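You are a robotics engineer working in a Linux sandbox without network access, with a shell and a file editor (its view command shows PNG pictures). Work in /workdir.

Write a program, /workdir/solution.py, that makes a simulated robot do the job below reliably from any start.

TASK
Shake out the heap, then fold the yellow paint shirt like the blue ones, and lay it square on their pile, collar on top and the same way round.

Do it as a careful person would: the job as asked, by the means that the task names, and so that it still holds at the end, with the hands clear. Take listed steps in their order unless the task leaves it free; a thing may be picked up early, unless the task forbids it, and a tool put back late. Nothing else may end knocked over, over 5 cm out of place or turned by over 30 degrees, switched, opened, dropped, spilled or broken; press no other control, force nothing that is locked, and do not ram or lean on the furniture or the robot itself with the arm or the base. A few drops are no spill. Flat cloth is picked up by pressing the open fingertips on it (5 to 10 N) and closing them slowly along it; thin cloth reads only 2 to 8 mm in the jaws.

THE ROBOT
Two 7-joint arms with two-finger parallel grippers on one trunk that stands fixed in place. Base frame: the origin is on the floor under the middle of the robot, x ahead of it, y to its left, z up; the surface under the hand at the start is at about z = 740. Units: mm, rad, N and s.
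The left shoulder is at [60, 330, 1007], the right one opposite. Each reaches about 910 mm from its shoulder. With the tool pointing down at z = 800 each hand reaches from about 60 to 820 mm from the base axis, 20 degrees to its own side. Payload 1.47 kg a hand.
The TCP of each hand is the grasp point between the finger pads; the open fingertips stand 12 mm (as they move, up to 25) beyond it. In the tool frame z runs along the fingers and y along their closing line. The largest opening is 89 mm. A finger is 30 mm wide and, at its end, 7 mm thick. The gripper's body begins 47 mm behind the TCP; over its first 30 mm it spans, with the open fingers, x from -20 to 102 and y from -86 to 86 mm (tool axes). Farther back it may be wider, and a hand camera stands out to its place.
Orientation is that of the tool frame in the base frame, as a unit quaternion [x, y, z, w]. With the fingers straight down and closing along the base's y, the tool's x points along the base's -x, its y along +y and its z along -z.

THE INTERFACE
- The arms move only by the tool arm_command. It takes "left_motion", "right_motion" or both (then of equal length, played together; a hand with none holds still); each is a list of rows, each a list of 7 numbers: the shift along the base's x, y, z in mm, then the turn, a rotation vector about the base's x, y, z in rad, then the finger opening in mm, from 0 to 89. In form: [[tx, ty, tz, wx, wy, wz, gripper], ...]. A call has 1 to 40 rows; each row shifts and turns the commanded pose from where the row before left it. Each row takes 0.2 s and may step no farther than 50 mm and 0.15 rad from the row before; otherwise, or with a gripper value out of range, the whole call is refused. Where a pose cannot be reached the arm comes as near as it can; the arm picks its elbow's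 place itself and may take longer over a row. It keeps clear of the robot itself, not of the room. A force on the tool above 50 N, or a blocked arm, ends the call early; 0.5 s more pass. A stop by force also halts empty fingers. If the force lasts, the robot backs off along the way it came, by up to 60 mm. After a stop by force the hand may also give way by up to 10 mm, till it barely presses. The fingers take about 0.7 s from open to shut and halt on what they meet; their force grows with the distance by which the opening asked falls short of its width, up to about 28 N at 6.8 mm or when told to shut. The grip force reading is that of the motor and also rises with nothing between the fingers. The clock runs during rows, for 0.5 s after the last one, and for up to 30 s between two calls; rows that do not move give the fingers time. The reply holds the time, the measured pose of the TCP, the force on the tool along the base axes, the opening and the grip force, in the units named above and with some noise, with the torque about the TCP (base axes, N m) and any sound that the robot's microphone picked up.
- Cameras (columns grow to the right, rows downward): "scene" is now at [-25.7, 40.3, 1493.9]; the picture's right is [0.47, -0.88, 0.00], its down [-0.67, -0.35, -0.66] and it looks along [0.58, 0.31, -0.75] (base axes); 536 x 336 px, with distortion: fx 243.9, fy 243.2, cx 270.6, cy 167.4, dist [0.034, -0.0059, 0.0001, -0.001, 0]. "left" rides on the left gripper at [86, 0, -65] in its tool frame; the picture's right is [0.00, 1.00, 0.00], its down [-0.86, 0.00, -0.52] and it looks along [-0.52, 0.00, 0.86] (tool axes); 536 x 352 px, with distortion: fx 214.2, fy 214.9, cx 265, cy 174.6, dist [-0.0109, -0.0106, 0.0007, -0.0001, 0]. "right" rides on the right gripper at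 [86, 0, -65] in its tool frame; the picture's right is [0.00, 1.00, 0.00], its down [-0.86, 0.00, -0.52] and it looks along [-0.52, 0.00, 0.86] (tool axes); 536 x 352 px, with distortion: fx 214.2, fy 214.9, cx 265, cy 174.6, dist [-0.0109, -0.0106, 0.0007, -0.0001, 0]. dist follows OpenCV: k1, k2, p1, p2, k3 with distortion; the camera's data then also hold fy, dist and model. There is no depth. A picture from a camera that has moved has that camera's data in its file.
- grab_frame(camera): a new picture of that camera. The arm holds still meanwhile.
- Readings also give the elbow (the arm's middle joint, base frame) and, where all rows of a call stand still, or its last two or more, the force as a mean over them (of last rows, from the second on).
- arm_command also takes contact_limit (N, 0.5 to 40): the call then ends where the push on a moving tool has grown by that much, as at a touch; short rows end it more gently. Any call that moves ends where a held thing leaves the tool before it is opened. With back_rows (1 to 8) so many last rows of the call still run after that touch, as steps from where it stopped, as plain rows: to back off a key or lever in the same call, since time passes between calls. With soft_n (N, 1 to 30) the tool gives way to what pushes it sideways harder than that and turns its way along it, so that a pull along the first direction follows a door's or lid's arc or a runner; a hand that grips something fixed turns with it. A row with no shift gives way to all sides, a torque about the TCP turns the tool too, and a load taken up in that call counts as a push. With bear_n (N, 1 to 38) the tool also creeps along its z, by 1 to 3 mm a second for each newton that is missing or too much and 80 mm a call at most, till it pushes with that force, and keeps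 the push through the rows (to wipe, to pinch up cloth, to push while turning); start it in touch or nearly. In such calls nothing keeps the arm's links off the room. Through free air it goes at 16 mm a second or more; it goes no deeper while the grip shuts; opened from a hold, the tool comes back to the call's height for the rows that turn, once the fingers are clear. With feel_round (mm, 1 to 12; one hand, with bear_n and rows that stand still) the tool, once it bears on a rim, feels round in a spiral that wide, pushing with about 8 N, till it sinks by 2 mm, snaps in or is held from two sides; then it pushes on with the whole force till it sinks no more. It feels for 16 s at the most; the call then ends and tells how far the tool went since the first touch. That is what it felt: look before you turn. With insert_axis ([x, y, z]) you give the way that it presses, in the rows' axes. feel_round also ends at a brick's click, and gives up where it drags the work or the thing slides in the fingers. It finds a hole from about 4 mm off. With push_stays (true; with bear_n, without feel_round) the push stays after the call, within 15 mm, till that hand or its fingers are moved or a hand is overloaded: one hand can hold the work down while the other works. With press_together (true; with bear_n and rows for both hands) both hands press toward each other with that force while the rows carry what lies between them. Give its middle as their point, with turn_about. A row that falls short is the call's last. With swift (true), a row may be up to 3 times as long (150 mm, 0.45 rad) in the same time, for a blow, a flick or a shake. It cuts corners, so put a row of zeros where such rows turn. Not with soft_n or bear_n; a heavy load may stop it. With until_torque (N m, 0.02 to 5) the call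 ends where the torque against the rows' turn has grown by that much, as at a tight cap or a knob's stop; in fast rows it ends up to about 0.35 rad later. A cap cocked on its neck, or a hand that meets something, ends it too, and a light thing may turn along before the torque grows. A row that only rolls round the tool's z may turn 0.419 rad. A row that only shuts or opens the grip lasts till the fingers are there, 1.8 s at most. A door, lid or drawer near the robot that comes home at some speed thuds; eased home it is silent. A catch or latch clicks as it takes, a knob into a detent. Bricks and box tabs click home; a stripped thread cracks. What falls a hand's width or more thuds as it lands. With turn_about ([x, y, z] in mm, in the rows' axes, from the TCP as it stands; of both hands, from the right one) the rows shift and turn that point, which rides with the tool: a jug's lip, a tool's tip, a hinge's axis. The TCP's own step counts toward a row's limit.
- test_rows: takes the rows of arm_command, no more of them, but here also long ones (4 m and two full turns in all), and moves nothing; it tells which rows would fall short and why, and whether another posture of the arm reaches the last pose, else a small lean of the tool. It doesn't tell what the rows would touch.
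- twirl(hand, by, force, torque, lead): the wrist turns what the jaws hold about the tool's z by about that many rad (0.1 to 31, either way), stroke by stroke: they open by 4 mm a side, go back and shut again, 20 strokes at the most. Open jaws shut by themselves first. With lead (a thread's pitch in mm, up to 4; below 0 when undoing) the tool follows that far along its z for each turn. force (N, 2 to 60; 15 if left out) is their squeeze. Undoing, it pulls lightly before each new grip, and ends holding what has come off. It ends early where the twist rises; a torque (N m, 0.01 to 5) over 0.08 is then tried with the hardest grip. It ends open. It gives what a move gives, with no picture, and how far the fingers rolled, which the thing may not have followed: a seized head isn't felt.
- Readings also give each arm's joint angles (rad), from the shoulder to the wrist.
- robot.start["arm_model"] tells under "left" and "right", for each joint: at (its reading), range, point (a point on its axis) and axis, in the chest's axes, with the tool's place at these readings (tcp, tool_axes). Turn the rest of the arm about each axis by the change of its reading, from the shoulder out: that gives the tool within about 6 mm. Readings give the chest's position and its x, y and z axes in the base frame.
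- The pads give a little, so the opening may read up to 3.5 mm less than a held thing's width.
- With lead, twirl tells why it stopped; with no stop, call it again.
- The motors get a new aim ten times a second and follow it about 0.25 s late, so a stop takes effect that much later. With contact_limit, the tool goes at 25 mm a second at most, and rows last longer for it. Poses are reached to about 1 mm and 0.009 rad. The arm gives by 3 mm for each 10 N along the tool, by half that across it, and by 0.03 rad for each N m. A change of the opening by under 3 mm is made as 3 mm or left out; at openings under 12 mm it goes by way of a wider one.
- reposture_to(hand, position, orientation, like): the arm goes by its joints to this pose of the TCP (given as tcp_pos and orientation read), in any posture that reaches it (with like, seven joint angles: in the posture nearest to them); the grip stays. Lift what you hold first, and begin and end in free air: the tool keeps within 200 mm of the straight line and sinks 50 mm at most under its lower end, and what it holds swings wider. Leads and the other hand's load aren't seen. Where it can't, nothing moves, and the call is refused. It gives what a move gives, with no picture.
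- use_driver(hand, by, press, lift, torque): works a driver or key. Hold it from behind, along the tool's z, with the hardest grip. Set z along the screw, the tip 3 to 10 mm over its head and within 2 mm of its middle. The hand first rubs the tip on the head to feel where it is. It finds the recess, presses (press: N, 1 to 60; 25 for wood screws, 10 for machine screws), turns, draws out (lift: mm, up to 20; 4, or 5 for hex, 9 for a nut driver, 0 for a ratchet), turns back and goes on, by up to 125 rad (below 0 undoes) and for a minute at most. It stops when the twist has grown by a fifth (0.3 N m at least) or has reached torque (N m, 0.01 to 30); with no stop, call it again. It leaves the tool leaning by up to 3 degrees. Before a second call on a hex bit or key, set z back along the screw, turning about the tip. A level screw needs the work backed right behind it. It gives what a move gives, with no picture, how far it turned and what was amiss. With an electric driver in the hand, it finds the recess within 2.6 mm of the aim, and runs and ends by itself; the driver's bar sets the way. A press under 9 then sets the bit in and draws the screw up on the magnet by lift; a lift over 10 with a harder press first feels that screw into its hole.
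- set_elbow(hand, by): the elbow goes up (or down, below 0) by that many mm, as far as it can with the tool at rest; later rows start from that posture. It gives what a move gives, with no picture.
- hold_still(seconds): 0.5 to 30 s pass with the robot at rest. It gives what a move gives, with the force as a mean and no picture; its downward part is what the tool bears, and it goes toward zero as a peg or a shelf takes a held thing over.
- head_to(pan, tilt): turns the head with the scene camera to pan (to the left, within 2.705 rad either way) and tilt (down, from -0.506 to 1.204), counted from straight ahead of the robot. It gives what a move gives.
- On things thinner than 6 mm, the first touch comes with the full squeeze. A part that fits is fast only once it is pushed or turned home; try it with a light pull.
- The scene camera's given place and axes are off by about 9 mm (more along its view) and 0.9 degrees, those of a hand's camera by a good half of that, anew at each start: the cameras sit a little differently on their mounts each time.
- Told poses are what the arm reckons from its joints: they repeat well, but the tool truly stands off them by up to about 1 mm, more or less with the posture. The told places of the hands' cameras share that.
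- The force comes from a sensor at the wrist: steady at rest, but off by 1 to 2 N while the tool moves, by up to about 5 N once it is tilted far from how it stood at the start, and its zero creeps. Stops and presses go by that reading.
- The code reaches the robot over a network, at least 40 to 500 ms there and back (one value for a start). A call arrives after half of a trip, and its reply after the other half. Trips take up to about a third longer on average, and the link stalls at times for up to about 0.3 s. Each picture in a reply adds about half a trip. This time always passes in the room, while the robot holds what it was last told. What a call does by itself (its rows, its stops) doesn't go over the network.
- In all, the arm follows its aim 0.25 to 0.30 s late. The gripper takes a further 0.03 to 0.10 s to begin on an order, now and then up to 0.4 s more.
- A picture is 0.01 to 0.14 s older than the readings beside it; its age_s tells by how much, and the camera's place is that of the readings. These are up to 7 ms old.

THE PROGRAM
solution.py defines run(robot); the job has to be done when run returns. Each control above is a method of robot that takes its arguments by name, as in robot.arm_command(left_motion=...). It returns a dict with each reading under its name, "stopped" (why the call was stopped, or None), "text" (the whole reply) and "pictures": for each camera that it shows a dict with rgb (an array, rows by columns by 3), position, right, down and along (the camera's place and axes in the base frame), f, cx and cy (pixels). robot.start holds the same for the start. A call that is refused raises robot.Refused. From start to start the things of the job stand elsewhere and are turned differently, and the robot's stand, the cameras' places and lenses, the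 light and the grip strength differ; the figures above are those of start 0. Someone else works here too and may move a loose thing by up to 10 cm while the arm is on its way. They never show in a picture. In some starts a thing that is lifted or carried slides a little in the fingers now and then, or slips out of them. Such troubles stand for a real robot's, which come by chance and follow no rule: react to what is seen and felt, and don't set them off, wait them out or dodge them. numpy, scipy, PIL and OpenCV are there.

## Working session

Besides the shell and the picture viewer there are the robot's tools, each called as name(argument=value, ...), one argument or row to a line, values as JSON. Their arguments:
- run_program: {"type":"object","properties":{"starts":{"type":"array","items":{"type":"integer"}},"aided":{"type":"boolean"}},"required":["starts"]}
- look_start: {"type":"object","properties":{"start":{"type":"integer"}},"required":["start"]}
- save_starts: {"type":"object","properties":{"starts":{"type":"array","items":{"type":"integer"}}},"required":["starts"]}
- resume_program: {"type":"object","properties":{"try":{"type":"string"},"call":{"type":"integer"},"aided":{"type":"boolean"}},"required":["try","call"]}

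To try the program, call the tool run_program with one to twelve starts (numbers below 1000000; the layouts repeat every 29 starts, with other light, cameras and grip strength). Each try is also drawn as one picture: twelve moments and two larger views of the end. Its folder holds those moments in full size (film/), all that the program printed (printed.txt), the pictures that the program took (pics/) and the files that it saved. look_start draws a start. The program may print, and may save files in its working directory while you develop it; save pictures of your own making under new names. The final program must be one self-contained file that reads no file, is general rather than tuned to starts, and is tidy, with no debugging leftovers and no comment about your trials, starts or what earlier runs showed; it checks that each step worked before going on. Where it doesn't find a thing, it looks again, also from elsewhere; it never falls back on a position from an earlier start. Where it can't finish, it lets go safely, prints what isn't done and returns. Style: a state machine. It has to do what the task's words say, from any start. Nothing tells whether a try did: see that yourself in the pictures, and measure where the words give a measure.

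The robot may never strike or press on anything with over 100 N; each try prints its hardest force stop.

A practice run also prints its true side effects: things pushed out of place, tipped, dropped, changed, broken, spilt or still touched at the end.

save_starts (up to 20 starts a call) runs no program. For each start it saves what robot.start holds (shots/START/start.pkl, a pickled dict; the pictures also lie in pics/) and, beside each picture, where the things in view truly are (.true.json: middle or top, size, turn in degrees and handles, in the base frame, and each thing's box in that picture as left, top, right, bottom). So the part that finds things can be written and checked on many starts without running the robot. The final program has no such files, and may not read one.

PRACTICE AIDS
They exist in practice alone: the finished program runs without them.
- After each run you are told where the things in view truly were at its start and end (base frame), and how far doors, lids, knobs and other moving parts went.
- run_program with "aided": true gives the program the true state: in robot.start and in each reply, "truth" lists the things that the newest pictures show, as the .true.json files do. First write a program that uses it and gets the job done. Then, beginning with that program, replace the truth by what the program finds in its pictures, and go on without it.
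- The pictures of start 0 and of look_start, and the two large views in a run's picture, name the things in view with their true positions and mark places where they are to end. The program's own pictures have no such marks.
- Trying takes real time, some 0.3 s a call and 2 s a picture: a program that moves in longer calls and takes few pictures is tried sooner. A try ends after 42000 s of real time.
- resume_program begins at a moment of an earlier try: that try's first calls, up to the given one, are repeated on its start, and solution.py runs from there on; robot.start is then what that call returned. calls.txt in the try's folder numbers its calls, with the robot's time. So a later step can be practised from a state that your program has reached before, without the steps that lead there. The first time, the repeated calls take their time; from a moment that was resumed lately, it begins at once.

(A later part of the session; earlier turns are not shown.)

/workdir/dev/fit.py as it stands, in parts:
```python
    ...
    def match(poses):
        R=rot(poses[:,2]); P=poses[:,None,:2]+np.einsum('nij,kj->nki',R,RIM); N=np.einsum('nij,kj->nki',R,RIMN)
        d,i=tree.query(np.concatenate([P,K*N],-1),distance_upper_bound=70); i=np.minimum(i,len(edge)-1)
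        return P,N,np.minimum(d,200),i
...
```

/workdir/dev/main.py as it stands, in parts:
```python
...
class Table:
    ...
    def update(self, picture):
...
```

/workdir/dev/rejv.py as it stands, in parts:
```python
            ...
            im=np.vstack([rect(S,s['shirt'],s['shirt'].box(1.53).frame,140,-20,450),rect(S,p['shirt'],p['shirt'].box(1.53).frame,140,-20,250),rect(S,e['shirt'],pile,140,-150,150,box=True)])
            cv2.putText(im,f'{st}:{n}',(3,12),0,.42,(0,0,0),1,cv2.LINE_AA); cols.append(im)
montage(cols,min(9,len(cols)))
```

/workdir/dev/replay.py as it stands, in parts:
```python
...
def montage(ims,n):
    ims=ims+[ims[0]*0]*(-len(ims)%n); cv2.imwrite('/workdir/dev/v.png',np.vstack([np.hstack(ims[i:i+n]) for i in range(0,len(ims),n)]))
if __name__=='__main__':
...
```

```bash
cd /workdir/dev; cat > pl3.py <<'E'
import sys,glob,re,pickle; import numpy as np
rows=[]
for d in sorted(sum([glob.glob(f'/workdir/runs/{r}_start*') for r in sys.argv[1:]],[])):
    L=open(d+'/detail.txt').read().split('\n'); o=[]; kind=None; span=0; sag=-1; n=0; prev=0
    for l in L:
        m=re.match(r'##  (lay_by_side|smooth|lay_by_ends|shake)$',l)
        if m: kind=m.group(1); sag=-1; n=n+1 if kind=='lay_by_side' else n if kind=='smooth' else 0
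        m=re.match(r'##  span ([\d.]+)',l)
        if m: span=float(m.group(1))
        m=re.match(r'##  sag ([\d.]+)',l)
        if m: sag=int(m.group(1))
        m=re.match(r'## <(\d+)> score (\S+) area (\d+) print (\d+)',l)
        if m:
            if kind in('lay_by_side','smooth'):
                t=pickle.load(open(d+f'/truth_{int(m.group(1)):02d}.pkl','rb')); c=np.array(t['own_corners'])[:,:2]
                h=int(np.argmax(c[:2,0])); s=3-h; far=np.linalg.norm(c[h]-c[s]); up=int(m.group(4))>400
                o.append('%s:%s%s%.0f/%.0f%s'%(m.group(1),'~' if kind=='smooth' else 'u' if up else 'D','' if sag<0 else '(%d)'%sag,span,far,'*' if 'FLAT' in l else ''))
                rows.append((kind,up,sag,span,far,'FLAT' in l,n,prev)); prev=far
            else: o.append('.')
            kind=None
    print(d.split('/')[-1][9:],' '.join(o))
for up in (0,1):
  for sag in (0,30,55):
    r=[x for x in rows if x[0]=='lay_by_side' and x[1]==up and x[2]==sag and x[6]>1]
    print('up' if up else 'down',sag,len(r),'far',np.median([x[4] for x in r]).round(),'flat',sum(x[5] for x in r))
r=[x for x in rows if x[0]=='smooth']; print('smooth',len(r),np.median([x[7] for x in r]),np.median([x[4] for x in r]),sum(x[5] for x in r))
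E
python pl3.py 017
```

```text
145 . . 3:u(30)312/323* 4:D(55)331/292 5:~329/353* 6:u(0)338/306* 7:D(30)320/338* . . . 14:u(55)318/291 15:D(0)309/301* 16:u(30)321/327 17:D(55)339/329*
146 . . 3:u(55)324/333 4:D(0)319/290 5:~313/320 6:u(30)319/331* 7:D(55)331/286* . . 13:D(55)349/252 14:~346/366 15:u(0)344/229 16:D(30)351/184 17:u(55)333/267 18:D(0)326/265 19:~313/349 20:u(30)318/238
149 . . 3:u(55)340/320 4:D(0)335/341 5:u(30)339/312* 6:D(55)325/322 7:~318/334 8:u(0)341/288* 9:D(30)317/308 10:~334/348 11:u(55)340/336* 12:D(0)344/293* . . . . 20:D(55)317/199
152 . . 3:u(55)347/334 4:D(0)334/270* 5:u(30)302/281 6:D(55)330/342 7:u(0)334/253 8:D(30)319/294 9:~318/336 10:u(55)331/281 11:D(0)335/262 12:~317/354* . . . . . .
156 . . 3:u(0)339/246 4:D(30)319/335 5:u(55)350/308 6:D(0)321/293* . . . . 14:D(55)321/284 15:~315/332 16:D(0)325/337 17:u(30)336/304* 18:D(55)307/311*
159 . . . 4:D484/228 . 6:D(30)349/246 7:~318/349 8:u(55)318/239 9:D318/137 . . . . . . . . 18:D(0)292/301 19:D(30)292/282
162 . . 3:u(0)349/220 4:D(30)312/316 5:~319/362 6:u(55)337/241 7:D(0)294/222 8:~291/284 9:u(30)303/282 10:D(55)329/271 11:~324/348 12:u(0)323/259 13:D(30)319/283 14:~309/345 . . . 18:D(55)285/185 . . .
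164 . . 3:u(55)313/343 . . . . . . . 11:u(30)308/263 12:D(55)322/263 13:~292/330 14:u(0)328/232 15:D(30)333/326 16:~333/349 17:u(55)336/283 18:D(0)348/244 19:~334/357 20:u(30)338/229
168 . . . . . . . 8:D(55)333/337 9:u(0)349/265 10:D(30)320/326 11:~329/346 12:u(55)332/285 13:D(0)318/274 14:~301/335 15:u(30)328/296* 16:D(55)321/308 17:~322/346 18:D(0)327/323 19:~327/353 .
171 . . 3:u(0)340/249 4:D(30)319/303* 5:u(55)328/305 6:D(0)350/319 7:~327/343 8:u(30)338/267 9:D(55)340/298 10:~303/329 11:u(0)316/227 12:D(30)328/334 13:~327/357 . . . 17:D(55)319/247 18:~342/348 19:D(0)349/287
172 . . 3:u(30)339/334* 4:D(55)324/340 5:u(0)332/305* 6:D(30)322/297 7:~297/313 8:u(55)301/218 9:D(0)293/272 10:~312/329 11:u(30)329/326 12:D(55)329/299 13:~305/328 . . . . .
173 . . 3:D(55)331/327 4:~321/348 5:D(0)334/336* 6:u(30)336/303* 7:D(55)330/308 8:~309/323 9:D(0)314/300 10:~309/333 11:D(30)326/324* . . . . 19:D(0)313/285 20:~335/341 21:u(30)333/293* 22:D(55)322/299
down 0 18 far 291.0 flat 5
down 30 14 far 312.0 flat 3
down 55 14 far 304.0 flat 3
up 0 9 far 259.0 flat 3
up 30 13 far 296.0 flat 6
up 55 10 far 282.0 flat 1
smooth 32 292.8167748506406 345.2656932826334 2
```

```bash
cd /workdir/dev; cat > tv.py <<'E'
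"""usage: RUN cols start:n,n,n ..."""
import sys,cv2,numpy as np
run,cols=sys.argv[1],int(sys.argv[2]); ims=[]
for a in sys.argv[3:]:
    st,ns=a.split(':')
    for n in ns.split(','):
        im=cv2.imread(f'/workdir/runs/{run}_start{st}/top_{int(n):02d}.png')[60:320,10:330]
        k=min(1600/cols/im.shape[1],1.5); im=cv2.resize(im,None,fx=k,fy=k,interpolation=cv2.INTER_AREA)
        cv2.putText(im,f'{st}:{n}',(3,14),0,.5,(0,0,0),1,cv2.LINE_AA); ims.append(im)
ims+=[ims[0]*0]*(-len(ims)%cols); cv2.imwrite('/workdir/dev/v.png',np.vstack([np.hstack(ims[i:i+cols]) for i in range(0,len(ims),cols)]))
E
python tv.py 017 6 162:4,5,10,11,13,14 168:10,11,16,17,18,19 171:6,7,9,10,12,13 172:4,6,7,9,10,12 149:4,6,7,9,10,12
```

```text
(no output)
```

View /workdir/dev/v.png

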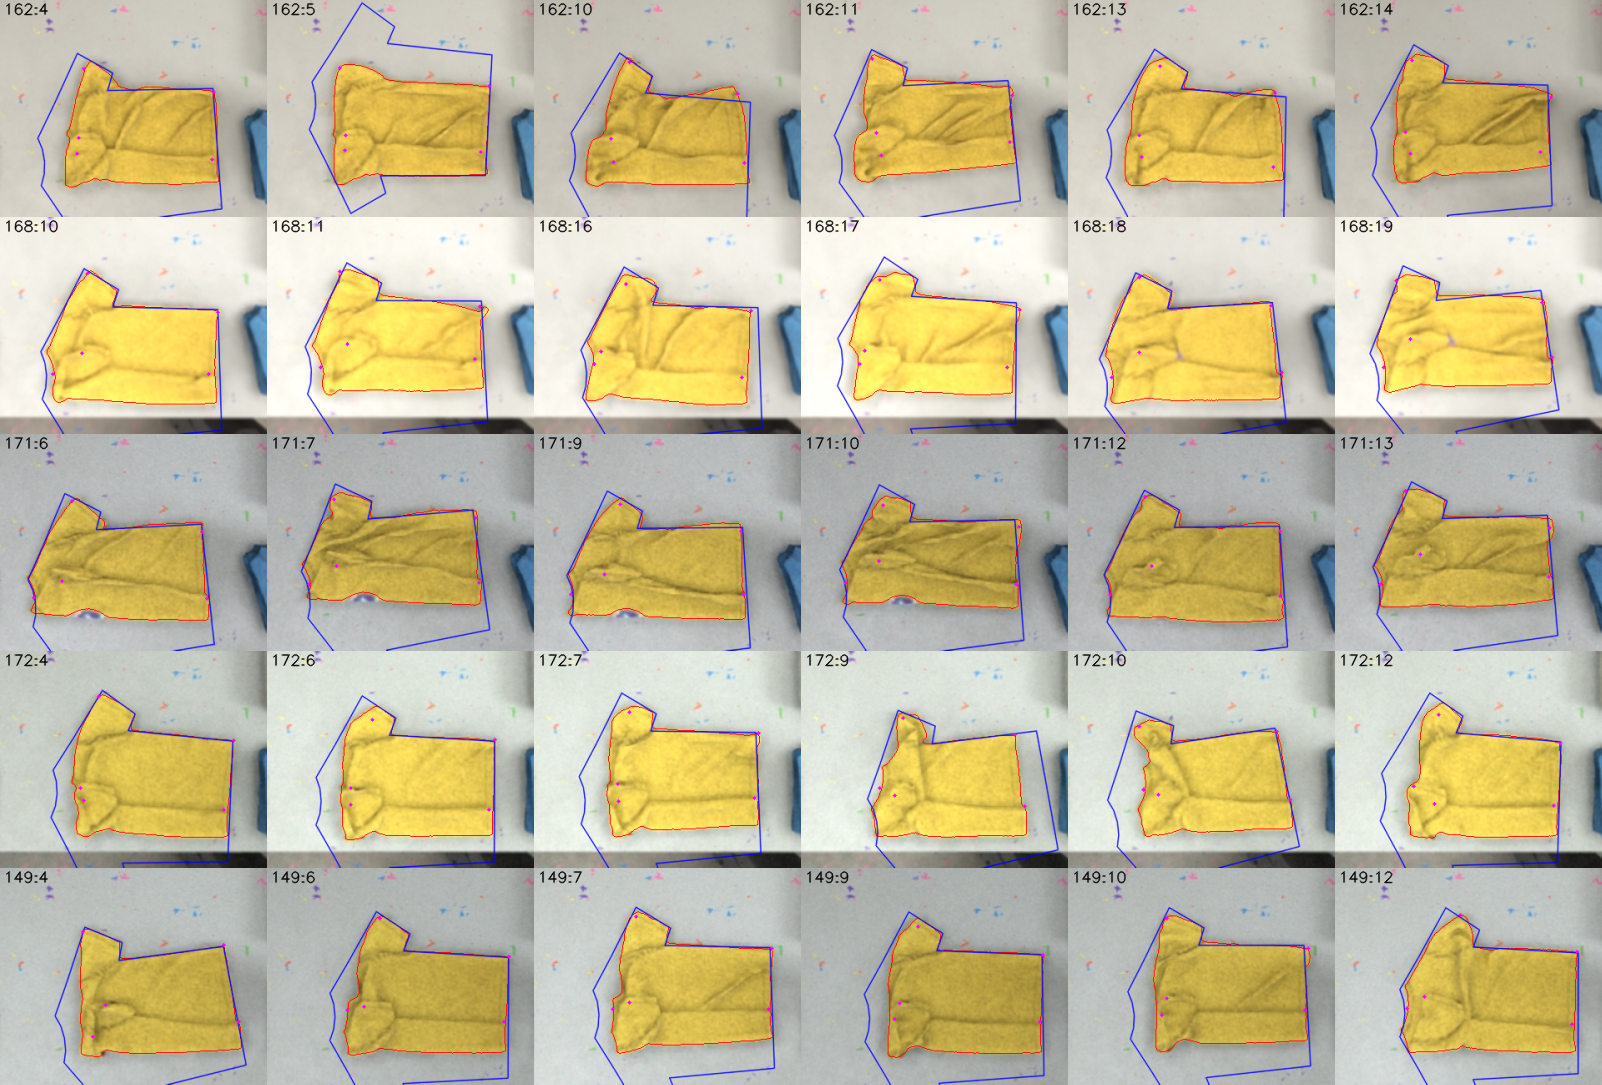

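```bash
cd /workdir/dev; cat > sh.py <<'E'
import sys,re,glob
for d in sorted(glob.glob(f'/workdir/runs/{sys.argv[1]}_start*')):
    L=open(d+'/detail.txt').read().split('\n'); kind=None; last=''
    for l in L:
        m=re.match(r'##  (lay_by_side|smooth|lay_by_ends|shake)$',l)
        if m: kind=m.group(1); sag=''
        m=re.match(r'##  sag ([\d.]+)',l)
        if m: sag=m.group(1)
        if l.startswith('##  shares'): last=re.sub(r'\s+',' ',l[11:]).replace('. ',' ').replace('.]',']')
        m=re.match(r'## <(\d+)> score (\S+) area (\d+) print (\d+) heading (\S+)',l)
        if m and kind=='lay_by_side' and int(m.group(4))<400 and int(m.group(3))>85000: print(d[-3:]+':'+m.group(1),'s'+sag,m.group(2),m.group(3)[:-3],m.group(5),last,'FLAT'*('FLAT' in l))
E
python sh.py 017
```

```text
145:4 s55 0.41 96 89 [0 0.74 1 1 ] near [82 82 79 76 77] 
145:7 s30 0.56 107 88 [1 1 1 1] near [82 82 86 85 90] FLAT
145:15 s0 0.52 102 87 [1 1 0.96 1 ] near [79 81 80 82 89] FLAT
145:17 s55 0.57 106 85 [1 1 1 1] near [84 85 87 91 98] FLAT
146:7 s55 0.47 100 89 [1 1 0.75 0.74] near [82 82 82 82 83] FLAT
146:13 s55 0.40 96 78 [0.32 0.3 1 1 ] near [ 33 57 71 85 100] 
146:18 s0 0.39 94 87 [0.42 0.52 0.88 1 ] near [56 66 67 71 76] 
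149:4 s0 0.44 92 101 [1 1 0.88 0 ] near [102 89 76 59 58] 
149:6 s55 0.44 96 90 [1 1 1 0] near [84 85 83 77 91] 
149:9 s30 0.43 95 91 [1 1 0.92 0 ] near [91 90 86 73 96] 
149:12 s0 0.45 104 90 [1 1 0.75 1 ] near [94 92 88 88 92] FLAT
152:4 s0 0.49 106 93 [1 1 0.71 1 ] near [102 99 92 87 88] FLAT
152:6 s55 0.54 104 94 [1 1 1 1] near [91 84 78 67 63] 
152:8 s30 0.38 90 94 [1 1 0.5 0 ] near [83 82 78 70 72] 
152:11 s0 0.42 98 86 [0.53 0.7 0.83 1 ] near [67 73 77 89 95] 
156:4 s30 0.55 101 81 [0.89 1 1 1 ] near [51 61 71 81 91] 
156:6 s0 0.53 103 85 [1 1 0.79 1 ] near [72 79 81 86 94] FLAT
156:16 s0 0.42 88 94 [1 1 0.75 0 ] near [ 97 89 81 83 -26] 
156:18 s55 0.50 103 89 [1 1 1 1] near [79 80 80 82 87] FLAT
162:13 s30 0.37 87 89 [0.89 0.87 0.83 0.05] near [60 64 62 66 75] 
164:15 s30 0.42 89 93 [0.21 0.96 1 0.95] near [75 71 61 55 52] 
164:18 s0 0.38 96 78 [0.32 0.17 1 1 ] near [ 31 51 66 85 101] 
168:8 s55 0.51 94 77 [0.79 1 1 1 ] near [37 48 61 78 92] 
168:10 s30 0.48 95 92 [1 1 1 0.84] near [81 78 71 63 59] 
168:13 s0 0.40 97 85 [0.26 0.74 0.83 1 ] near [63 75 77 86 95] 
168:16 s55 0.39 92 92 [0.11 0.87 1 0.79] near [85 85 74 64 53] 
168:18 s0 0.49 96 97 [1 1 1 0.95] near [85 77 68 55 52] 
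171:4 s30 0.45 103 89 [1 1 0.75 1 ] near [87 86 83 85 87] FLAT
171:6 s0 0.44 93 96 [1 1 0.71 0.84] near [84 73 60 28 39] 
171:9 s55 0.47 92 94 [1 1 0.79 0.95] near [74 66 57 34 43] 
171:12 s30 0.50 98 94 [1 1 1 0.95] near [80 77 69 54 52] 
171:17 s55 0.24 87 89 [0.74 0 0 0 ] near [155 155 156 157 156] 
171:19 s0 0.44 90 88 [0.53 0.74 1 1 ] near [48 55 55 57 63] 
172:4 s55 0.46 98 88 [1 1 1 0.16] near [88 90 88 84 99] 
172:6 s30 0.40 92 90 [1 1 0.71 0 ] near [82 82 82 82 92] 
172:12 s55 0.39 90 88 [1 1 0.58 0 ] near [84 88 88 95 90] 
173:5 s0 0.56 106 93 [1 1 1 1] near [91 88 85 79 79] FLAT
173:7 s55 0.34 86 91 [1 1 0.42 0 ] near [84 81 76 75 86] 
173:9 s0 0.46 94 97 [1 1 0.83 0.79] near [90 80 67 56 48] 
173:11 s30 0.55 103 88 [1 1 1 1] near [77 79 77 80 86] FLAT
173:19 s0 0.41 94 83 [0 0.65 1 1 ] near [48 65 71 81 89] 
173:22 s55 0.37 91 92 [0 0.74 1 1 ] near [88 83 77 66 66] 
```

```bash
cd /workdir/dev; cat > hv.py <<'E'
"""scene picture of the hang before top picture n, with that top picture. usage: RUN start:n,.."""
import sys,re,cv2,numpy as np
run=sys.argv[1]; ims=[]
for a in sys.argv[2:]:
    st,ns=a.split(':'); d=f'/workdir/runs/{run}_start{st}'; M={}; call=0; sc=None
    for l in open(d+'/detail.txt'):
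        m=re.match(r'\[(\d+)\]',l)
        if m: call=int(m.group(1))
        if l.startswith('##  span'): sc=call
        m=re.match(r'## <(\d+)>',l)
        if m: M[int(m.group(1))]=sc
    for n in map(int,ns.split(',')):
        import glob
        f=[x for x in glob.glob(d+'/scene_*.png') if 0<=int(x[-7:-4])-M[n]<=1][0]
        s=cv2.resize(cv2.imread(f)[0:260,110:370],(300,300),interpolation=cv2.INTER_CUBIC)
        t=cv2.resize(cv2.imread(d+f'/top_{n:02d}.png')[60:320,50:310],(230,230),interpolation=cv2.INTER_AREA); t=np.vstack([t,np.zeros((70,230,3),np.uint8)])
        im=np.hstack([s,t]); cv2.putText(im,f'{st}:{n}',(305,260),0,.6,(255,255,255),1,cv2.LINE_AA); ims.append(im)
ims+=[ims[0]*0]*(-len(ims)%3); cv2.imwrite('/workdir/dev/v.png',np.vstack([np.hstack(ims[i:i+3]) for i in range(0,len(ims),3)]))
E
python hv.py 017 172:3,4,5,6 149:5,6,12 145:4,7 171:4,6,12
```

```text
(no output)
```

View /workdir/dev/v.png

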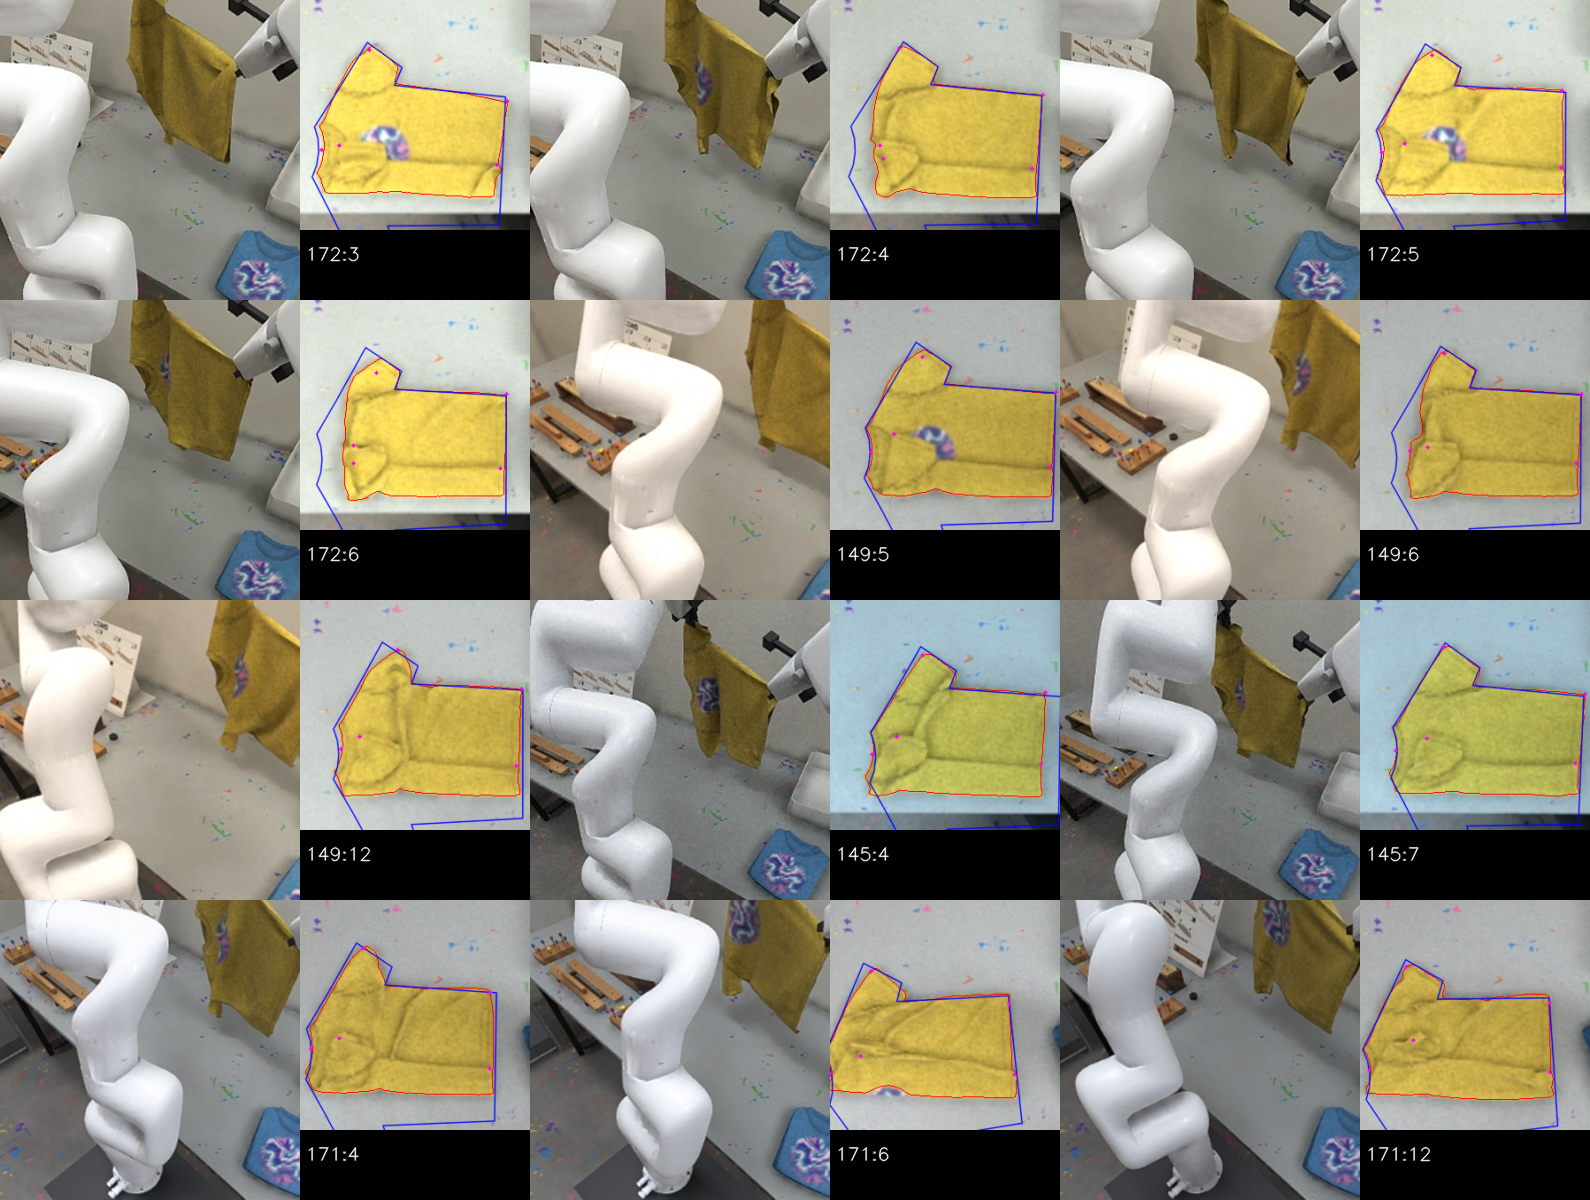

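```bash
cd /workdir/dev; sed -n '/^##  lay_by_side/,+42p' ../runs/017_start171/detail.txt | sed -n 1,44p | cut -c1-170
```

```text
##  lay_by_side
[19] pinch real 1354 clock 54.7 rows 8 
      l [263.6, 282.1, 802.4] F [0.2, -0.6, 0.1] w 46.4 0.1 q [-0.1, -0.71, 0.51, 3.12, 0.5, 0.73, -0.47]
      r [548.9, 275.9, 809.6] F [-0.3, 0.1, 0.0] w 47.3 0.0 q [0.81, 1.06, 0.27, 1.04, -0.82, 0.77, -1.99]
      own [[553, 262, 742], [656, 533, 743], [444, 717, 758], [259, 271, 754]] neck [425.0, 470.0, 746.0] open 0.69 top 763.0
[20] pinch real 1392 clock 57.9 rows 2 
      l [263.4, 281.8, 771.2] F [0.1, 0.1, 0.0] w 46.4 0.1 q [-0.03, -0.49, 0.43, 3.15, 0.44, 0.49, -0.42]
      r [549.0, 274.2, 774.2] F [-0.6, 0.4, 0.2] w 47.3 0.1 q [0.82, 1.12, 0.25, 1.03, -0.84, 0.72, -1.96]
      own [[553, 262, 742], [656, 533, 742], [444, 717, 758], [258, 272, 754]] neck [425.0, 470.0, 746.0] open 0.69 top 763.0
[21] pinch real 1447 clock 60.5 rows 9 
      l [272.5, 300.9, 769.2] F [0.0, -1.2, 7.8] w 4.4 28.4 q [-0.1, -0.45, 0.39, 3.14, 0.39, 0.45, -0.49]
      r [552.8, 292.8, 770.9] F [-0.1, -1.0, 7.2] w 3.3 28.0 q [0.85, 1.22, 0.26, 0.86, -0.82, 0.77, -2.0]
      own [[555, 293, 742], [655, 533, 742], [438, 711, 758], [271, 300, 754]] neck [427.0, 463.0, 746.0] open 0.68 top 763.0
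##  astray 9 []
[22] hold_up real 1595 clock 64.5 rows 10 
      l [603.2, 552.3, 1280.9] F [0.8, -0.1, -0.3] w 4.0 27.6 q [-0.02, 0.18, -0.46, 1.11, 0.1, 1.38, -2.35]
      r [514.4, 285.6, 1182.5] F [-0.1, 0.2, -0.1] w 2.9 27.2 q [0.7, 0.54, 0.37, 1.09, -0.26, 0.74, -0.83]
      own [[519, 312, 1169], [505, 291, 896], [628, 562, 805], [610, 558, 1267]] neck [674.0, 525.0, 1031.0] open 0.14 top 1276.0
[23] hold_up real 1722 clock 67.9 rows 12 stopped in row 12 (left hand): the force on the tool changed
      l [606.5, 610.4, 1280.5] F [0.8, -1.3, -0.5] w 4.0 27.9 q [-0.1, 0.22, -0.48, 1.09, 0.14, 1.3, -2.39]
      r [517.2, 287.0, 1185.9] F [0.3, 1.6, 0.1] w 2.9 27.9 q [0.7, 0.55, 0.37, 1.06, -0.28, 0.76, -0.87]
      own [[522, 313, 1172], [521, 324, 897], [592, 533, 823], [613, 617, 1267]] neck [663.0, 625.0, 1026.0] open 0.11 top 1277.0
##  span 340.2790214070867
##  sag 0
[25] lay_by_side real 1910 clock 73.2 rows 20 
      l [213.0, 631.2, 866.6] F [0.2, -0.5, -0.4] w 4.0 27.7 q [-0.33, -0.4, -0.78, 2.64, -0.38, 0.83, -2.41]
      r [275.3, 309.8, 807.2] F [0.3, 0.7, 0.5] w 2.4 28.0 q [1.01, 0.93, 0.38, 1.17, -0.34, 1.1, -0.78]
      own [[267, 320, 781], [512, 296, 742], [603, 528, 748], [212, 633, 851]] neck [410.0, 686.0, 750.0] open 0.78 top 858.0
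[26] lay_by_side real 1988 clock 75.4 rows 7 
      l [396.4, 625.6, 787.6] F [-0.4, -0.6, 0.2] w 4.0 28.0 q [-0.11, 0.29, -0.6, 2.32, 0.28, 0.6, -2.53]
      r [330.5, 307.5, 783.0] F [0.1, 0.9, 0.2] w 2.4 27.3 q [0.98, 1.04, 0.36, 1.02, -0.34, 1.12, -0.87]
      own [[322, 318, 756], [512, 296, 742], [603, 528, 748], [395, 628, 772]] neck [414.0, 683.0, 752.0] open 0.64 top 780.0
##  assess
[27] look real 2055 clock 78.7 rows 11 
      l [405.8, 503.3, 1263.7] F [1.1, 0.3, 0.2] w 88.9 0.1 q [-0.19, -0.38, -0.25, 1.62, 0.04, 1.61, -0.43]
      r [369.0, -170.5, 1033.8] F [0.3, 0.2, 0.1] w 46.4 0.1 q [0.35, -0.45, 0.1, 2.28, 0.04, 1.31, -0.44]
      own [[353, 311, 752], [512, 296, 742], [603, 528, 748], [436, 613, 750]] neck [414.0, 684.0, 753.0] open 0.64 top 773.0
##  shares [0.   0.7  0.79 0.79] near [72. 84. 87. 87. 89.]
## <3> score 0.37 area 95368 print 1584 heading 85 
##  lay_by_side
[29] pinch real 2067 clock 82.8 rows 6 
      l [613.1, 526.1, 803.1] F [0.4, 0.0, -0.4] w 46.0 0.0 q [-0.22, 0.59, -0.15, 1.72, 0.11, 0.84, 1.07]
      r [517.7, 319.3, 808.4] F [0.0, -0.2, -0.6] w 46.4 0.0 q [0.75, 1.15, 0.32, 0.9, -0.02, 0.72, -0.64]
##  lay_by_side
```

```bash
cd /workdir/dev; cat > lays.py <<'E'
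import sys,glob,re,ast,numpy as np
def lays(run):
  for d in sorted(glob.glob(f'/workdir/runs/{run}_start*')):
    cur=None; n=0; T=None
    for l in open(d+'/detail.txt'):
        if l.startswith('##  table'): T=ast.literal_eval(l[10:])
        m=re.match(r'##  (lay_by_side|smooth|lay_by_ends|shake|recover)$',l.strip())
        if m:
            n=n+1 if m.group(1)=='lay_by_side' else n if m.group(1)=='smooth' else 0
            cur=dict(st=int(d.split('start')[1]),run=run,calls=[],n=n,T=T,sag=0,prev=locals().get('last'),notes=[]) if m.group(1)=='lay_by_side' else None
        if l.startswith('##  shares'):
            sh=[np.array(x.split(),float) for x in re.findall(r'\[([^\]]*)\]',l)]
        m=re.match(r'## <(\d+)> score (\S+) area (\d+) print (\d+) heading (\S+)',l)
        if m:
            last=dict(k=int(m.group(1)),score=float(m.group(2)),area=int(m.group(3)),up=int(m.group(4))>400,heading=int(m.group(5)),flat='FLAT' in l,shares=sh[0],near=sh[1])
            if cur: cur.update(last); yield cur
            cur=None
        if cur is None: continue
        if l.startswith('##  '): cur['notes'].append(l[4:].strip())
        m=re.match(r'##  sag (\d+)',l)
        if m: cur['sag']=int(m.group(1))
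        m=re.match(r'\[\d+\] (\S+)',l)
        if m: cur['calls'].append(dict(name=m.group(1)))
        m=re.match(r'\s+([lr]) (\[[^\]]*\])',l)
        if m and cur['calls']: cur['calls'][-1][m.group(1)]=np.array(ast.literal_eval(m.group(2)))
        m=re.match(r'\s+own (\[\[.*\]\]) neck (\[[^\]]*\])',l)
        if m and cur['calls']: cur['calls'][-1].update(own=np.array(ast.literal_eval(m.group(1)),float),neck=np.array(ast.literal_eval(m.group(2))))
def measure(c):
    H=[x for x in c['calls'] if x['name']=='hold_up' and 'own' in x]; Ls=[x for x in c['calls'] if x['name']=='lay_by_side' and 'own' in x]
    if len(H)<2 or len(Ls)<2: return None
    h=H[-1]; o=h['own']; sl=2+int(np.argmin(np.linalg.norm(o[2:]-h['l'],axis=1))); hm=int(np.argmin(np.linalg.norm(o[:2]-h['r'],axis=1)))
    e=(h['l']-h['r'])[:2]; e/=np.linalg.norm(e); nrm=np.array([e[1],-e[0]])
    rel=lambda p,ref:np.array([(p-ref)[:2]@nrm,(p-ref)[:2]@e,(p-ref)[2]])
    T=c['T']; g=np.array([max(T['front']+135,385),T['fold_from']+12]); a=np.radians(88); U=np.array([[np.sin(a),-np.cos(a)],[np.cos(a),np.sin(a)]])
    f=Ls[0]; loc=lambda p:U@(p[:2]-g)
    c.update(dL=np.linalg.norm(o[sl]-h['l']),dR=np.linalg.norm(o[hm]-h['r']),span=np.linalg.norm(h['l']-h['r']),hneck=rel(h['neck'],h['l']),hsl=rel(o[5-sl],h['l']),hhem=rel(o[1-hm],h['r']),
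      far=loc(h['r'])[0]+30,fsl=loc(f['own'][5-sl]),fhem=loc(f['own'][1-hm]),fneck=loc(f['neck']),same=(sl+hm==3))
    return c
if __name__=='__main__':
    A=[c for r in sys.argv[1:] for c in lays(r) if measure(c) and c['same'] and c['n']>1]
    f=lambda v:' '.join('%4.0f'%x for x in v)
    print('id      face sag far dL span | hang neck(n,e,z) | hang sleeve | landed hem | sleeve | neck | near')
    for c in sorted(A,key=lambda c:(c['up'],c['hneck'][0])):
        print('%3d:%-2d %s %2d %3.0f %3.0f %3.0f |%s |%s |%s |%s |%s |%s %s'%(c['st'],c['k'],'uD'[1-c['up']],c['sag'],c['far'],c['dL'],c['span'],f(c['hneck']),f(c['hsl']),f(c['fhem']),f(c['fsl']),f(c['fneck']),f(c['near'][[0,4]]),'FLAT'*c['flat']))
E
python lays.py 017
```

```text
id      face sag far dL span | hang neck(n,e,z) | hang sleeve | landed hem | sleeve | neck | near
149:4  D  0 233  55 342 | -50   34 -189 |  20   26 -442 | 152   32 | 178  372 | -71  339 | 102   58 
156:16 D  0 191  18 333 | -49  -30 -233 |  38  -14 -474 | 147    2 | 209  334 | -25  252 |  97  -26 
159:19 D 30 144  44 302 | -49  -32 -199 | -16   58 -436 | 125   29 | 177  306 | -68  234 |  76   -0 
146:4  D  0 193  51 327 | -41  -35 -197 |  -5   29 -447 | 150   34 | 182  323 | -62  261 | 102   -0 
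173:5  D  0 233  20 341 | -21   47 -232 |  23  -38 -468 | 148    1 | 217  331 | -30  412 |  91   79 FLAT
162:10 D 55 170  30 338 | -19   60 -222 |  11  -55 -448 | 116   18 | 185  279 | -57  311 |  54   69 
162:13 D 30 170  29 329 | -15   70 -239 |  17  -52 -462 | 118   11 | 175  286 | -43  325 |  60   75 
152:8  D 30 188  41 328 | -14   72 -214 |  -1  -30 -446 | 129    4 | 191  290 | -50  353 |  83   72 
152:4  D  0 189  26 342 | -14   48 -253 |  42  -61 -477 | 158   20 | 191  288 | -13  411 | 102   88 FLAT
168:10 D 30 163  33 329 | -13   80 -220 |   6  -12 -460 | 116  -22 | 199  291 | -44  366 |  81   59 
172:6  D 30 201  17 330 | -11   49 -251 |  26  -76 -469 | 130  -15 | 169  279 | -36  325 |  82   92 
168:18 D  0 163  25 336 |  -8   56 -208 | -21    2 -444 | 131   14 | 187  332 | -57  389 |  85   52 
171:9  D 55 162  64 348 |  -7   81 -184 | -15   -4 -425 | 111    1 | 165  293 | -57  398 |  74   43 
164:12 D 55 181  28 330 |  -6   30 -227 |  16  -44 -468 | 133   -0 | 193  255 | -37  297 |  -0   54 
172:12 D 55 202  25 337 |  -6   46 -253 |   1  -47 -467 | 123   -9 | 180  283 | -34  288 |  84   90 
171:19 D  0 162  42 357 |  -6   49 -219 | -21  -35 -452 |  95   24 | 188  297 | -45  396 |  48   63 
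168:16 D 55 162  31 330 |  -5   45 -257 |  12  -73 -471 | 120  -20 | 173  281 | -21  352 |  85   53 
145:7  D 30 231  21 328 |  -3   51 -250 |  23  -73 -470 | 128  -27 | 227  297 | -13  399 |  82   90 FLAT
149:9  D 30 232  30 324 |  -2   52 -251 |   4  -63 -466 | 137  -12 | 192  291 | -31  341 |  91   96 
152:11 D  0 189  29 343 |  -1   38 -259 |  30 -102 -471 | 134    2 | 203  254 |   0  388 |  67   95 
162:4  D 30 170  30 322 |  -1   58 -257 | -15  -70 -473 | 122   -6 | 169  305 | -35  320 |  79   66 
164:18 D  0 182  20 355 |   1   16 -261 |  13 -117 -474 | 124   19 | 233  239 |  11  379 |  31  101 
173:7  D 55 234  22 337 |   2   37 -257 |  -9  -57 -468 | 132   -4 | 151  303 | -25  278 |  84   86 
172:4  D 55 203  26 332 |   2   46 -251 |   7  -59 -473 | 130  -28 | 226  298 | -25  324 |  88   99 
168:13 D  0 161  27 327 |   2   37 -259 |  14  -96 -475 | 117  -30 | 198  231 |  -3  364 |  63   95 
149:12 D  0 234  32 351 |   4   32 -259 |   5  -86 -481 | 142  -10 | 222  272 |  -6  392 |  94   92 FLAT
162:7  D  0 168  42 304 |   4   23 -265 |  13  -35 -457 | 130   30 | 194  242 |   5  303 | 151   -0 
171:4  D 30 161  28 328 |   6   65 -259 |  -7  -53 -484 | 134  -10 | 224  279 |  -8  389 |  87   87 FLAT
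156:4  D 30 191  29 327 |   7   63 -250 |   3  -78 -466 |  85  -45 | 216  263 |  -8  394 |  51   91 
171:12 D 30 161  40 337 |   8   84 -186 | -35   16 -433 | 110   -9 | 182  317 | -55  391 |  80   52 
146:7  D 55 194  32 339 |   9   58 -252 |  18  -70 -477 | 129  -17 | 195  262 | -13  397 |  82   83 FLAT
172:9  D  0 203  51 302 |   9   59 -251 | -41  -30 -457 | 142   18 | 172  288 |   2  337 |  -0   44 
173:22 D 55 234  32 329 |  10   53 -252 |  13  -72 -464 | 117    1 | 214  284 | -15  366 |  88   66 
145:17 D 55 231  29 346 |  11   46 -260 |  23  -88 -480 | 123  -25 | 231  285 |  -1  396 |  84   98 FLAT
156:6  D  0 190  21 329 |  12   51 -254 |  20  -93 -466 | 116  -26 | 198  255 |  -4  392 |  72   94 FLAT
146:18 D  0 194  26 334 |  12   60 -229 | -10  -63 -451 | 122   18 | 188  275 | -20  393 |  56   76 
149:6  D 55 233  29 331 |  15   50 -251 |  -1  -70 -472 | 131  -10 | 213  301 |  -9  372 |  84   91 
164:15 D 30 181  61 340 |  16   53 -199 | -10  -11 -453 | 109  -16 | 189  299 | -58  360 |  75   52 
173:11 D 30 234  21 333 |  24   61 -245 |  21  -70 -469 | 127  -17 | 214  296 | -17  400 |  77   86 FLAT
145:4  D 55 232  12 338 |  26   64 -238 | -16  -55 -467 | 132   -3 | 209  278 | -21  382 |  82   77 
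145:15 D  0 232  26 317 |  30   65 -249 |  10  -51 -469 | 128  -17 | 209  273 | -10  386 |  79   89 FLAT
156:18 D 55 191  19 315 |  32   87 -229 | -12  -15 -464 | 129   -8 | 213  292 | -25  392 |  79   87 FLAT
171:6  D  0 162  84 358 |  44   45 -193 | -37   -5 -432 | 110   14 | 171  326 | -65  410 |  84   39 
152:6  D 55 193  31 338 |  45   72 -210 | -17   10 -451 | 125   -5 | 205  328 | -34  401 |  91   63 
173:9  D  0 232  31 322 |  59   31 -202 | -10   -6 -436 | 137   25 | 175  322 | -65  408 |  90   48 
171:5  u 55 161  31 336 | -17   33 -257 | -17  -55 -463 | 126   12 | 112  317 | -11  274 | -50   14 
171:11 u  0 161  35 325 | -16   32 -256 | -22  -56 -455 | 132   27 | 161  252 |  -2  362 |  88   56 
152:5  u 30 188  35 311 | -14   43 -256 |  -3  -44 -455 | 130   16 | 174  293 |  -8  307 | -28   45 
149:8  u  0 234  25 348 | -11   27 -258 |  31 -104 -465 | 147   -2 | 209  279 |  -9  392 |  92   99 FLAT
152:7  u  0 189  29 342 |  -9   25 -255 | -11  -64 -467 | 153   30 | 181  281 | -11  400 |  82   83 
145:16 u 30 231  29 329 |  -7   32 -258 |  -6  -58 -474 | 130   -7 | 230  304 |  -3  359 |  90  105 
156:5  u 55 192  32 357 |  -6    0 -264 | -24  -96 -473 | 106   23 | 223  308 |  -3  295 |  94  106 
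171:8  u 30 160  21 346 |  -4   38 -256 |   1  -79 -470 | 120   12 | 129  279 |  -8  340 |  85   49 
162:6  u 55 170  25 346 |  -2   62 -207 |  -6  -34 -442 | 125   13 | 157  252 | -60  326 |  86   59 
146:17 u 55 193  23 341 |  -2   23 -258 | -29  -67 -476 |  66   -4 | 180  237 |   3  303 |  37   71 
168:12 u 55 163  36 341 |  -1   15 -266 | -10  -98 -472 |  80    7 | 214  259 |  -7  362 |  65   98 
145:6  u  0 231  21 345 |  -1   32 -257 | -11  -78 -464 | 139    5 | 217  301 | -18  396 |  87   87 FLAT
172:11 u 30 202  28 337 |  -1   55 -200 | -23  -20 -445 | 118  -14 | 173  306 | -76  368 |  86   60 
168:15 u 30 163  29 337 |   0   36 -259 | -13  -73 -470 | 133  -12 | 214  273 |  -9  386 |  80   95 FLAT
168:9  u  0 162  29 357 |   1   18 -263 | -25  -78 -480 | 148   25 | 197  286 |  -9  404 |  88   96 
164:20 u 30 182  30 345 |   1    9 -269 |  -3 -105 -482 |  75   23 | 182  225 |   4  351 |  43   92 
146:15 u  0 195  21 352 |   4   23 -256 | -12 -112 -472 |  77   40 | 212  225 |   0  370 |  29   94 
173:21 u 30 233  26 340 |   4   18 -253 | -29  -90 -467 | 117  -15 | 182  271 | -20  395 |  76   89 FLAT
146:20 u 30 193  32 326 |   5   41 -256 | -23  -66 -475 |  85   16 | 179  234 |  -2  370 |  58   91 
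164:17 u 55 182  18 343 |   6   23 -264 | -11  -87 -473 |  76   19 | 221  262 |   9  326 |  64   99 
159:8  u 55 146  30 328 |   7   51 -250 |   2  -86 -464 |  62   34 | 199  230 |   4  373 |  59   96 
172:5  u  0 205  29 340 |   7   41 -252 | -36  -74 -464 | 138   -6 | 208  291 | -16  398 |  86   91 FLAT
173:6  u 30 234  28 343 |   9   12 -265 |   9 -104 -474 | 126  -15 | 220  274 |  -7  375 |  84   97 FLAT
152:10 u 55 189  28 340 |  11   36 -256 |   9  -96 -469 | 118   17 | 218  280 | -13  386 |  71   85 
149:11 u 55 233  24 347 |  12   26 -256 |  -5  -91 -473 | 138  -11 | 228  312 | -15  401 |  93   96 FLAT
156:17 u 30 190  21 344 |  12   40 -262 |  26  -99 -473 | 137  -11 | 198  287 | -13  393 |  94   95 FLAT
146:6  u 30 194  28 327 |  16   33 -265 |  21  -96 -471 | 121  -29 | 220  287 | -15  393 |  77   88 FLAT
164:14 u  0 181  29 335 |  17  -12 -267 | -35  -70 -461 | 143   40 | 138  273 |  25  308 |  -0   30 
149:5  u 30 233  22 346 |  20   32 -261 |  12 -100 -473 | 135  -21 | 205  283 | -13  391 |  91   96 FLAT
172:8  u 55 201  28 310 |  21   55 -243 | -22  -55 -452 | 128   -6 | 141  212 | -19  356 |  72   79 
162:9  u 30 169  12 313 |  31   23 -257 |   5  -91 -457 |  75  -23 | 156  247 |   5  264 |  44  -31 
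162:12 u  0 169  29 332 |  32   33 -252 | -49  -72 -465 | 113    5 | 181  254 |  -9  384 |  59   92 
```

```bash
cd /workdir/dev; python - <<'E'
import cv2,numpy as np
rows=[(159,[1,2,3,4,5]),(159,[10,11,12,13,14,15,16,17]),(164,[2,3,4,5,6,7,8,9]),(168,[1,2,3,4,5,6,7,8]),(172,[14,15,16,17,18]),(152,[13,14,15,16,17,18,19,20])]
import os
out=[]
for st,ns in rows:
    r=[]
    for n in ns:
        f=f'/workdir/runs/017_start{st}/top_{n:02d}.png'
        if not os.path.exists(f): continue
        im=cv2.resize(cv2.imread(f)[30:345,0:340],(200,185),interpolation=cv2.INTER_AREA); cv2.putText(im,f'{st}:{n}',(3,12),0,.45,(0,0,0),1,cv2.LINE_AA); r.append(im)
    out.append(np.hstack(r+[r[0]*0]*(8-len(r))))
cv2.imwrite('v.png',np.vstack(out))
E
grep -h "parcel\|strip\|stacked\|verdict" ../runs/017_start*/detail.txt | cut -c1-150
```

```text
## <8> strip 165 x 426 bulge 9 fill 0.99 [[-73.0, 74.0], [-80.0, 79.0], [-84.0, 83.0], [-86.0, 89.0], [-92.0, 91.0]]
## <9> parcel 176 x 216 bulge 4 fill 0.94 [364. 213.] 89 pile [395.  33.] -7
## <10> stacked 170 x 224 bulge 8 fill 0.96 edges [  6.  -7.   6. -13.] askew 4 blue 0 ink 5692 True
##  verdict False
## <18> strip 169 x 420 bulge 13 fill 0.99 [[-78.0, 76.0], [-82.0, 85.0], [-84.0, 86.0], [-88.0, 89.0], [-97.0, 89.0]]
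## <19> parcel 176 x 214 bulge 7 fill 0.96 [366. 214.] 89 pile [392.  34.] -7
## <20> stacked 183 x 233 bulge 4 fill 0.94 edges [ 4.  5. 10.  7.] askew 4 blue 0 ink 6000 True
##  verdict True
## <8> strip 170 x 423 bulge 15 fill 0.98 [[-83.0, 85.0], [-86.0, 85.0], [-87.0, 83.0], [-85.0, 83.0], [-86.0, 93.0]]
## <9> parcel 169 x 211 bulge 6 fill 0.98 [373. 250.] 86 pile [365.  68.] 13
## <10> stacked 199 x 222 bulge 10 fill 0.93 edges [-21.   4.   9.  -1.] askew 0 blue 0 ink 6160 True
##  verdict False
## <13> strip 176 x 414 bulge 14 fill 1.00 [[-84.0, 86.0], [-88.0, 87.0], [-88.0, 94.0], [-92.0, 94.0], [-101.0, 87.0]]
## <14> parcel 188 x 219 bulge 2 fill 0.92 [377. 208.] 89 pile [370.  17.] -3
## <15> stacked 201 x 226 bulge 5 fill 0.94 edges [-7. -1. 10.  1.] askew 2 blue 0 ink 6236 True
##  verdict True
## <13> strip 173 x 411 bulge 18 fill 1.01 [[-89.0, 86.0], [-85.0, 86.0], [-83.0, 87.0], [-93.0, 90.0], [-100.0, 96.0]]
## <14> parcel 186 x 223 bulge 6 fill 0.87 [418. 259.] 92 pile [368.  90.] -1
## <7> strip 165 x 426 bulge 11 fill 0.99 [[-76.0, 75.0], [-81.0, 81.0], [-83.0, 84.0], [-84.0, 86.0], [-93.0, 87.0]]
## <8> parcel 173 x 226 bulge 4 fill 0.95 [419. 204.] 85 pile [449.   4.] 6
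## <9> stacked 171 x 244 bulge 6 fill 0.95 edges [ 11. -12.   4.   6.] askew 4 blue 0 ink 6572 True
##  verdict True
## <19> strip 174 x 420 bulge 6 fill 0.98 [[-81.0, 86.0], [-87.0, 82.0], [-88.0, 88.0], [-86.0, 91.0], [-93.0, 88.0]]
## <20> parcel 182 x 223 bulge 4 fill 0.93 [413. 210.] 92 pile [449.   4.] 6
## <21> stacked 206 x 237 bulge 6 fill 0.90 edges [-10.  -3.  17.   7.] askew 0 blue 0 ink 6300 False
##  verdict False
## <12> strip 172 x 417 bulge 9 fill 0.99 [[-83.0, 82.0], [-87.0, 85.0], [-86.0, 89.0], [-87.0, 89.0], [-95.0, 88.0]]
## <13> parcel 176 x 206 bulge 4 fill 0.96 [376. 206.] 90 pile [385. -79.] 0
## <14> stacked 178 x 224 bulge 2 fill 0.94 edges [5. 7. 1. 2.] askew 3 blue 0 ink 6204 True
##  verdict True
```

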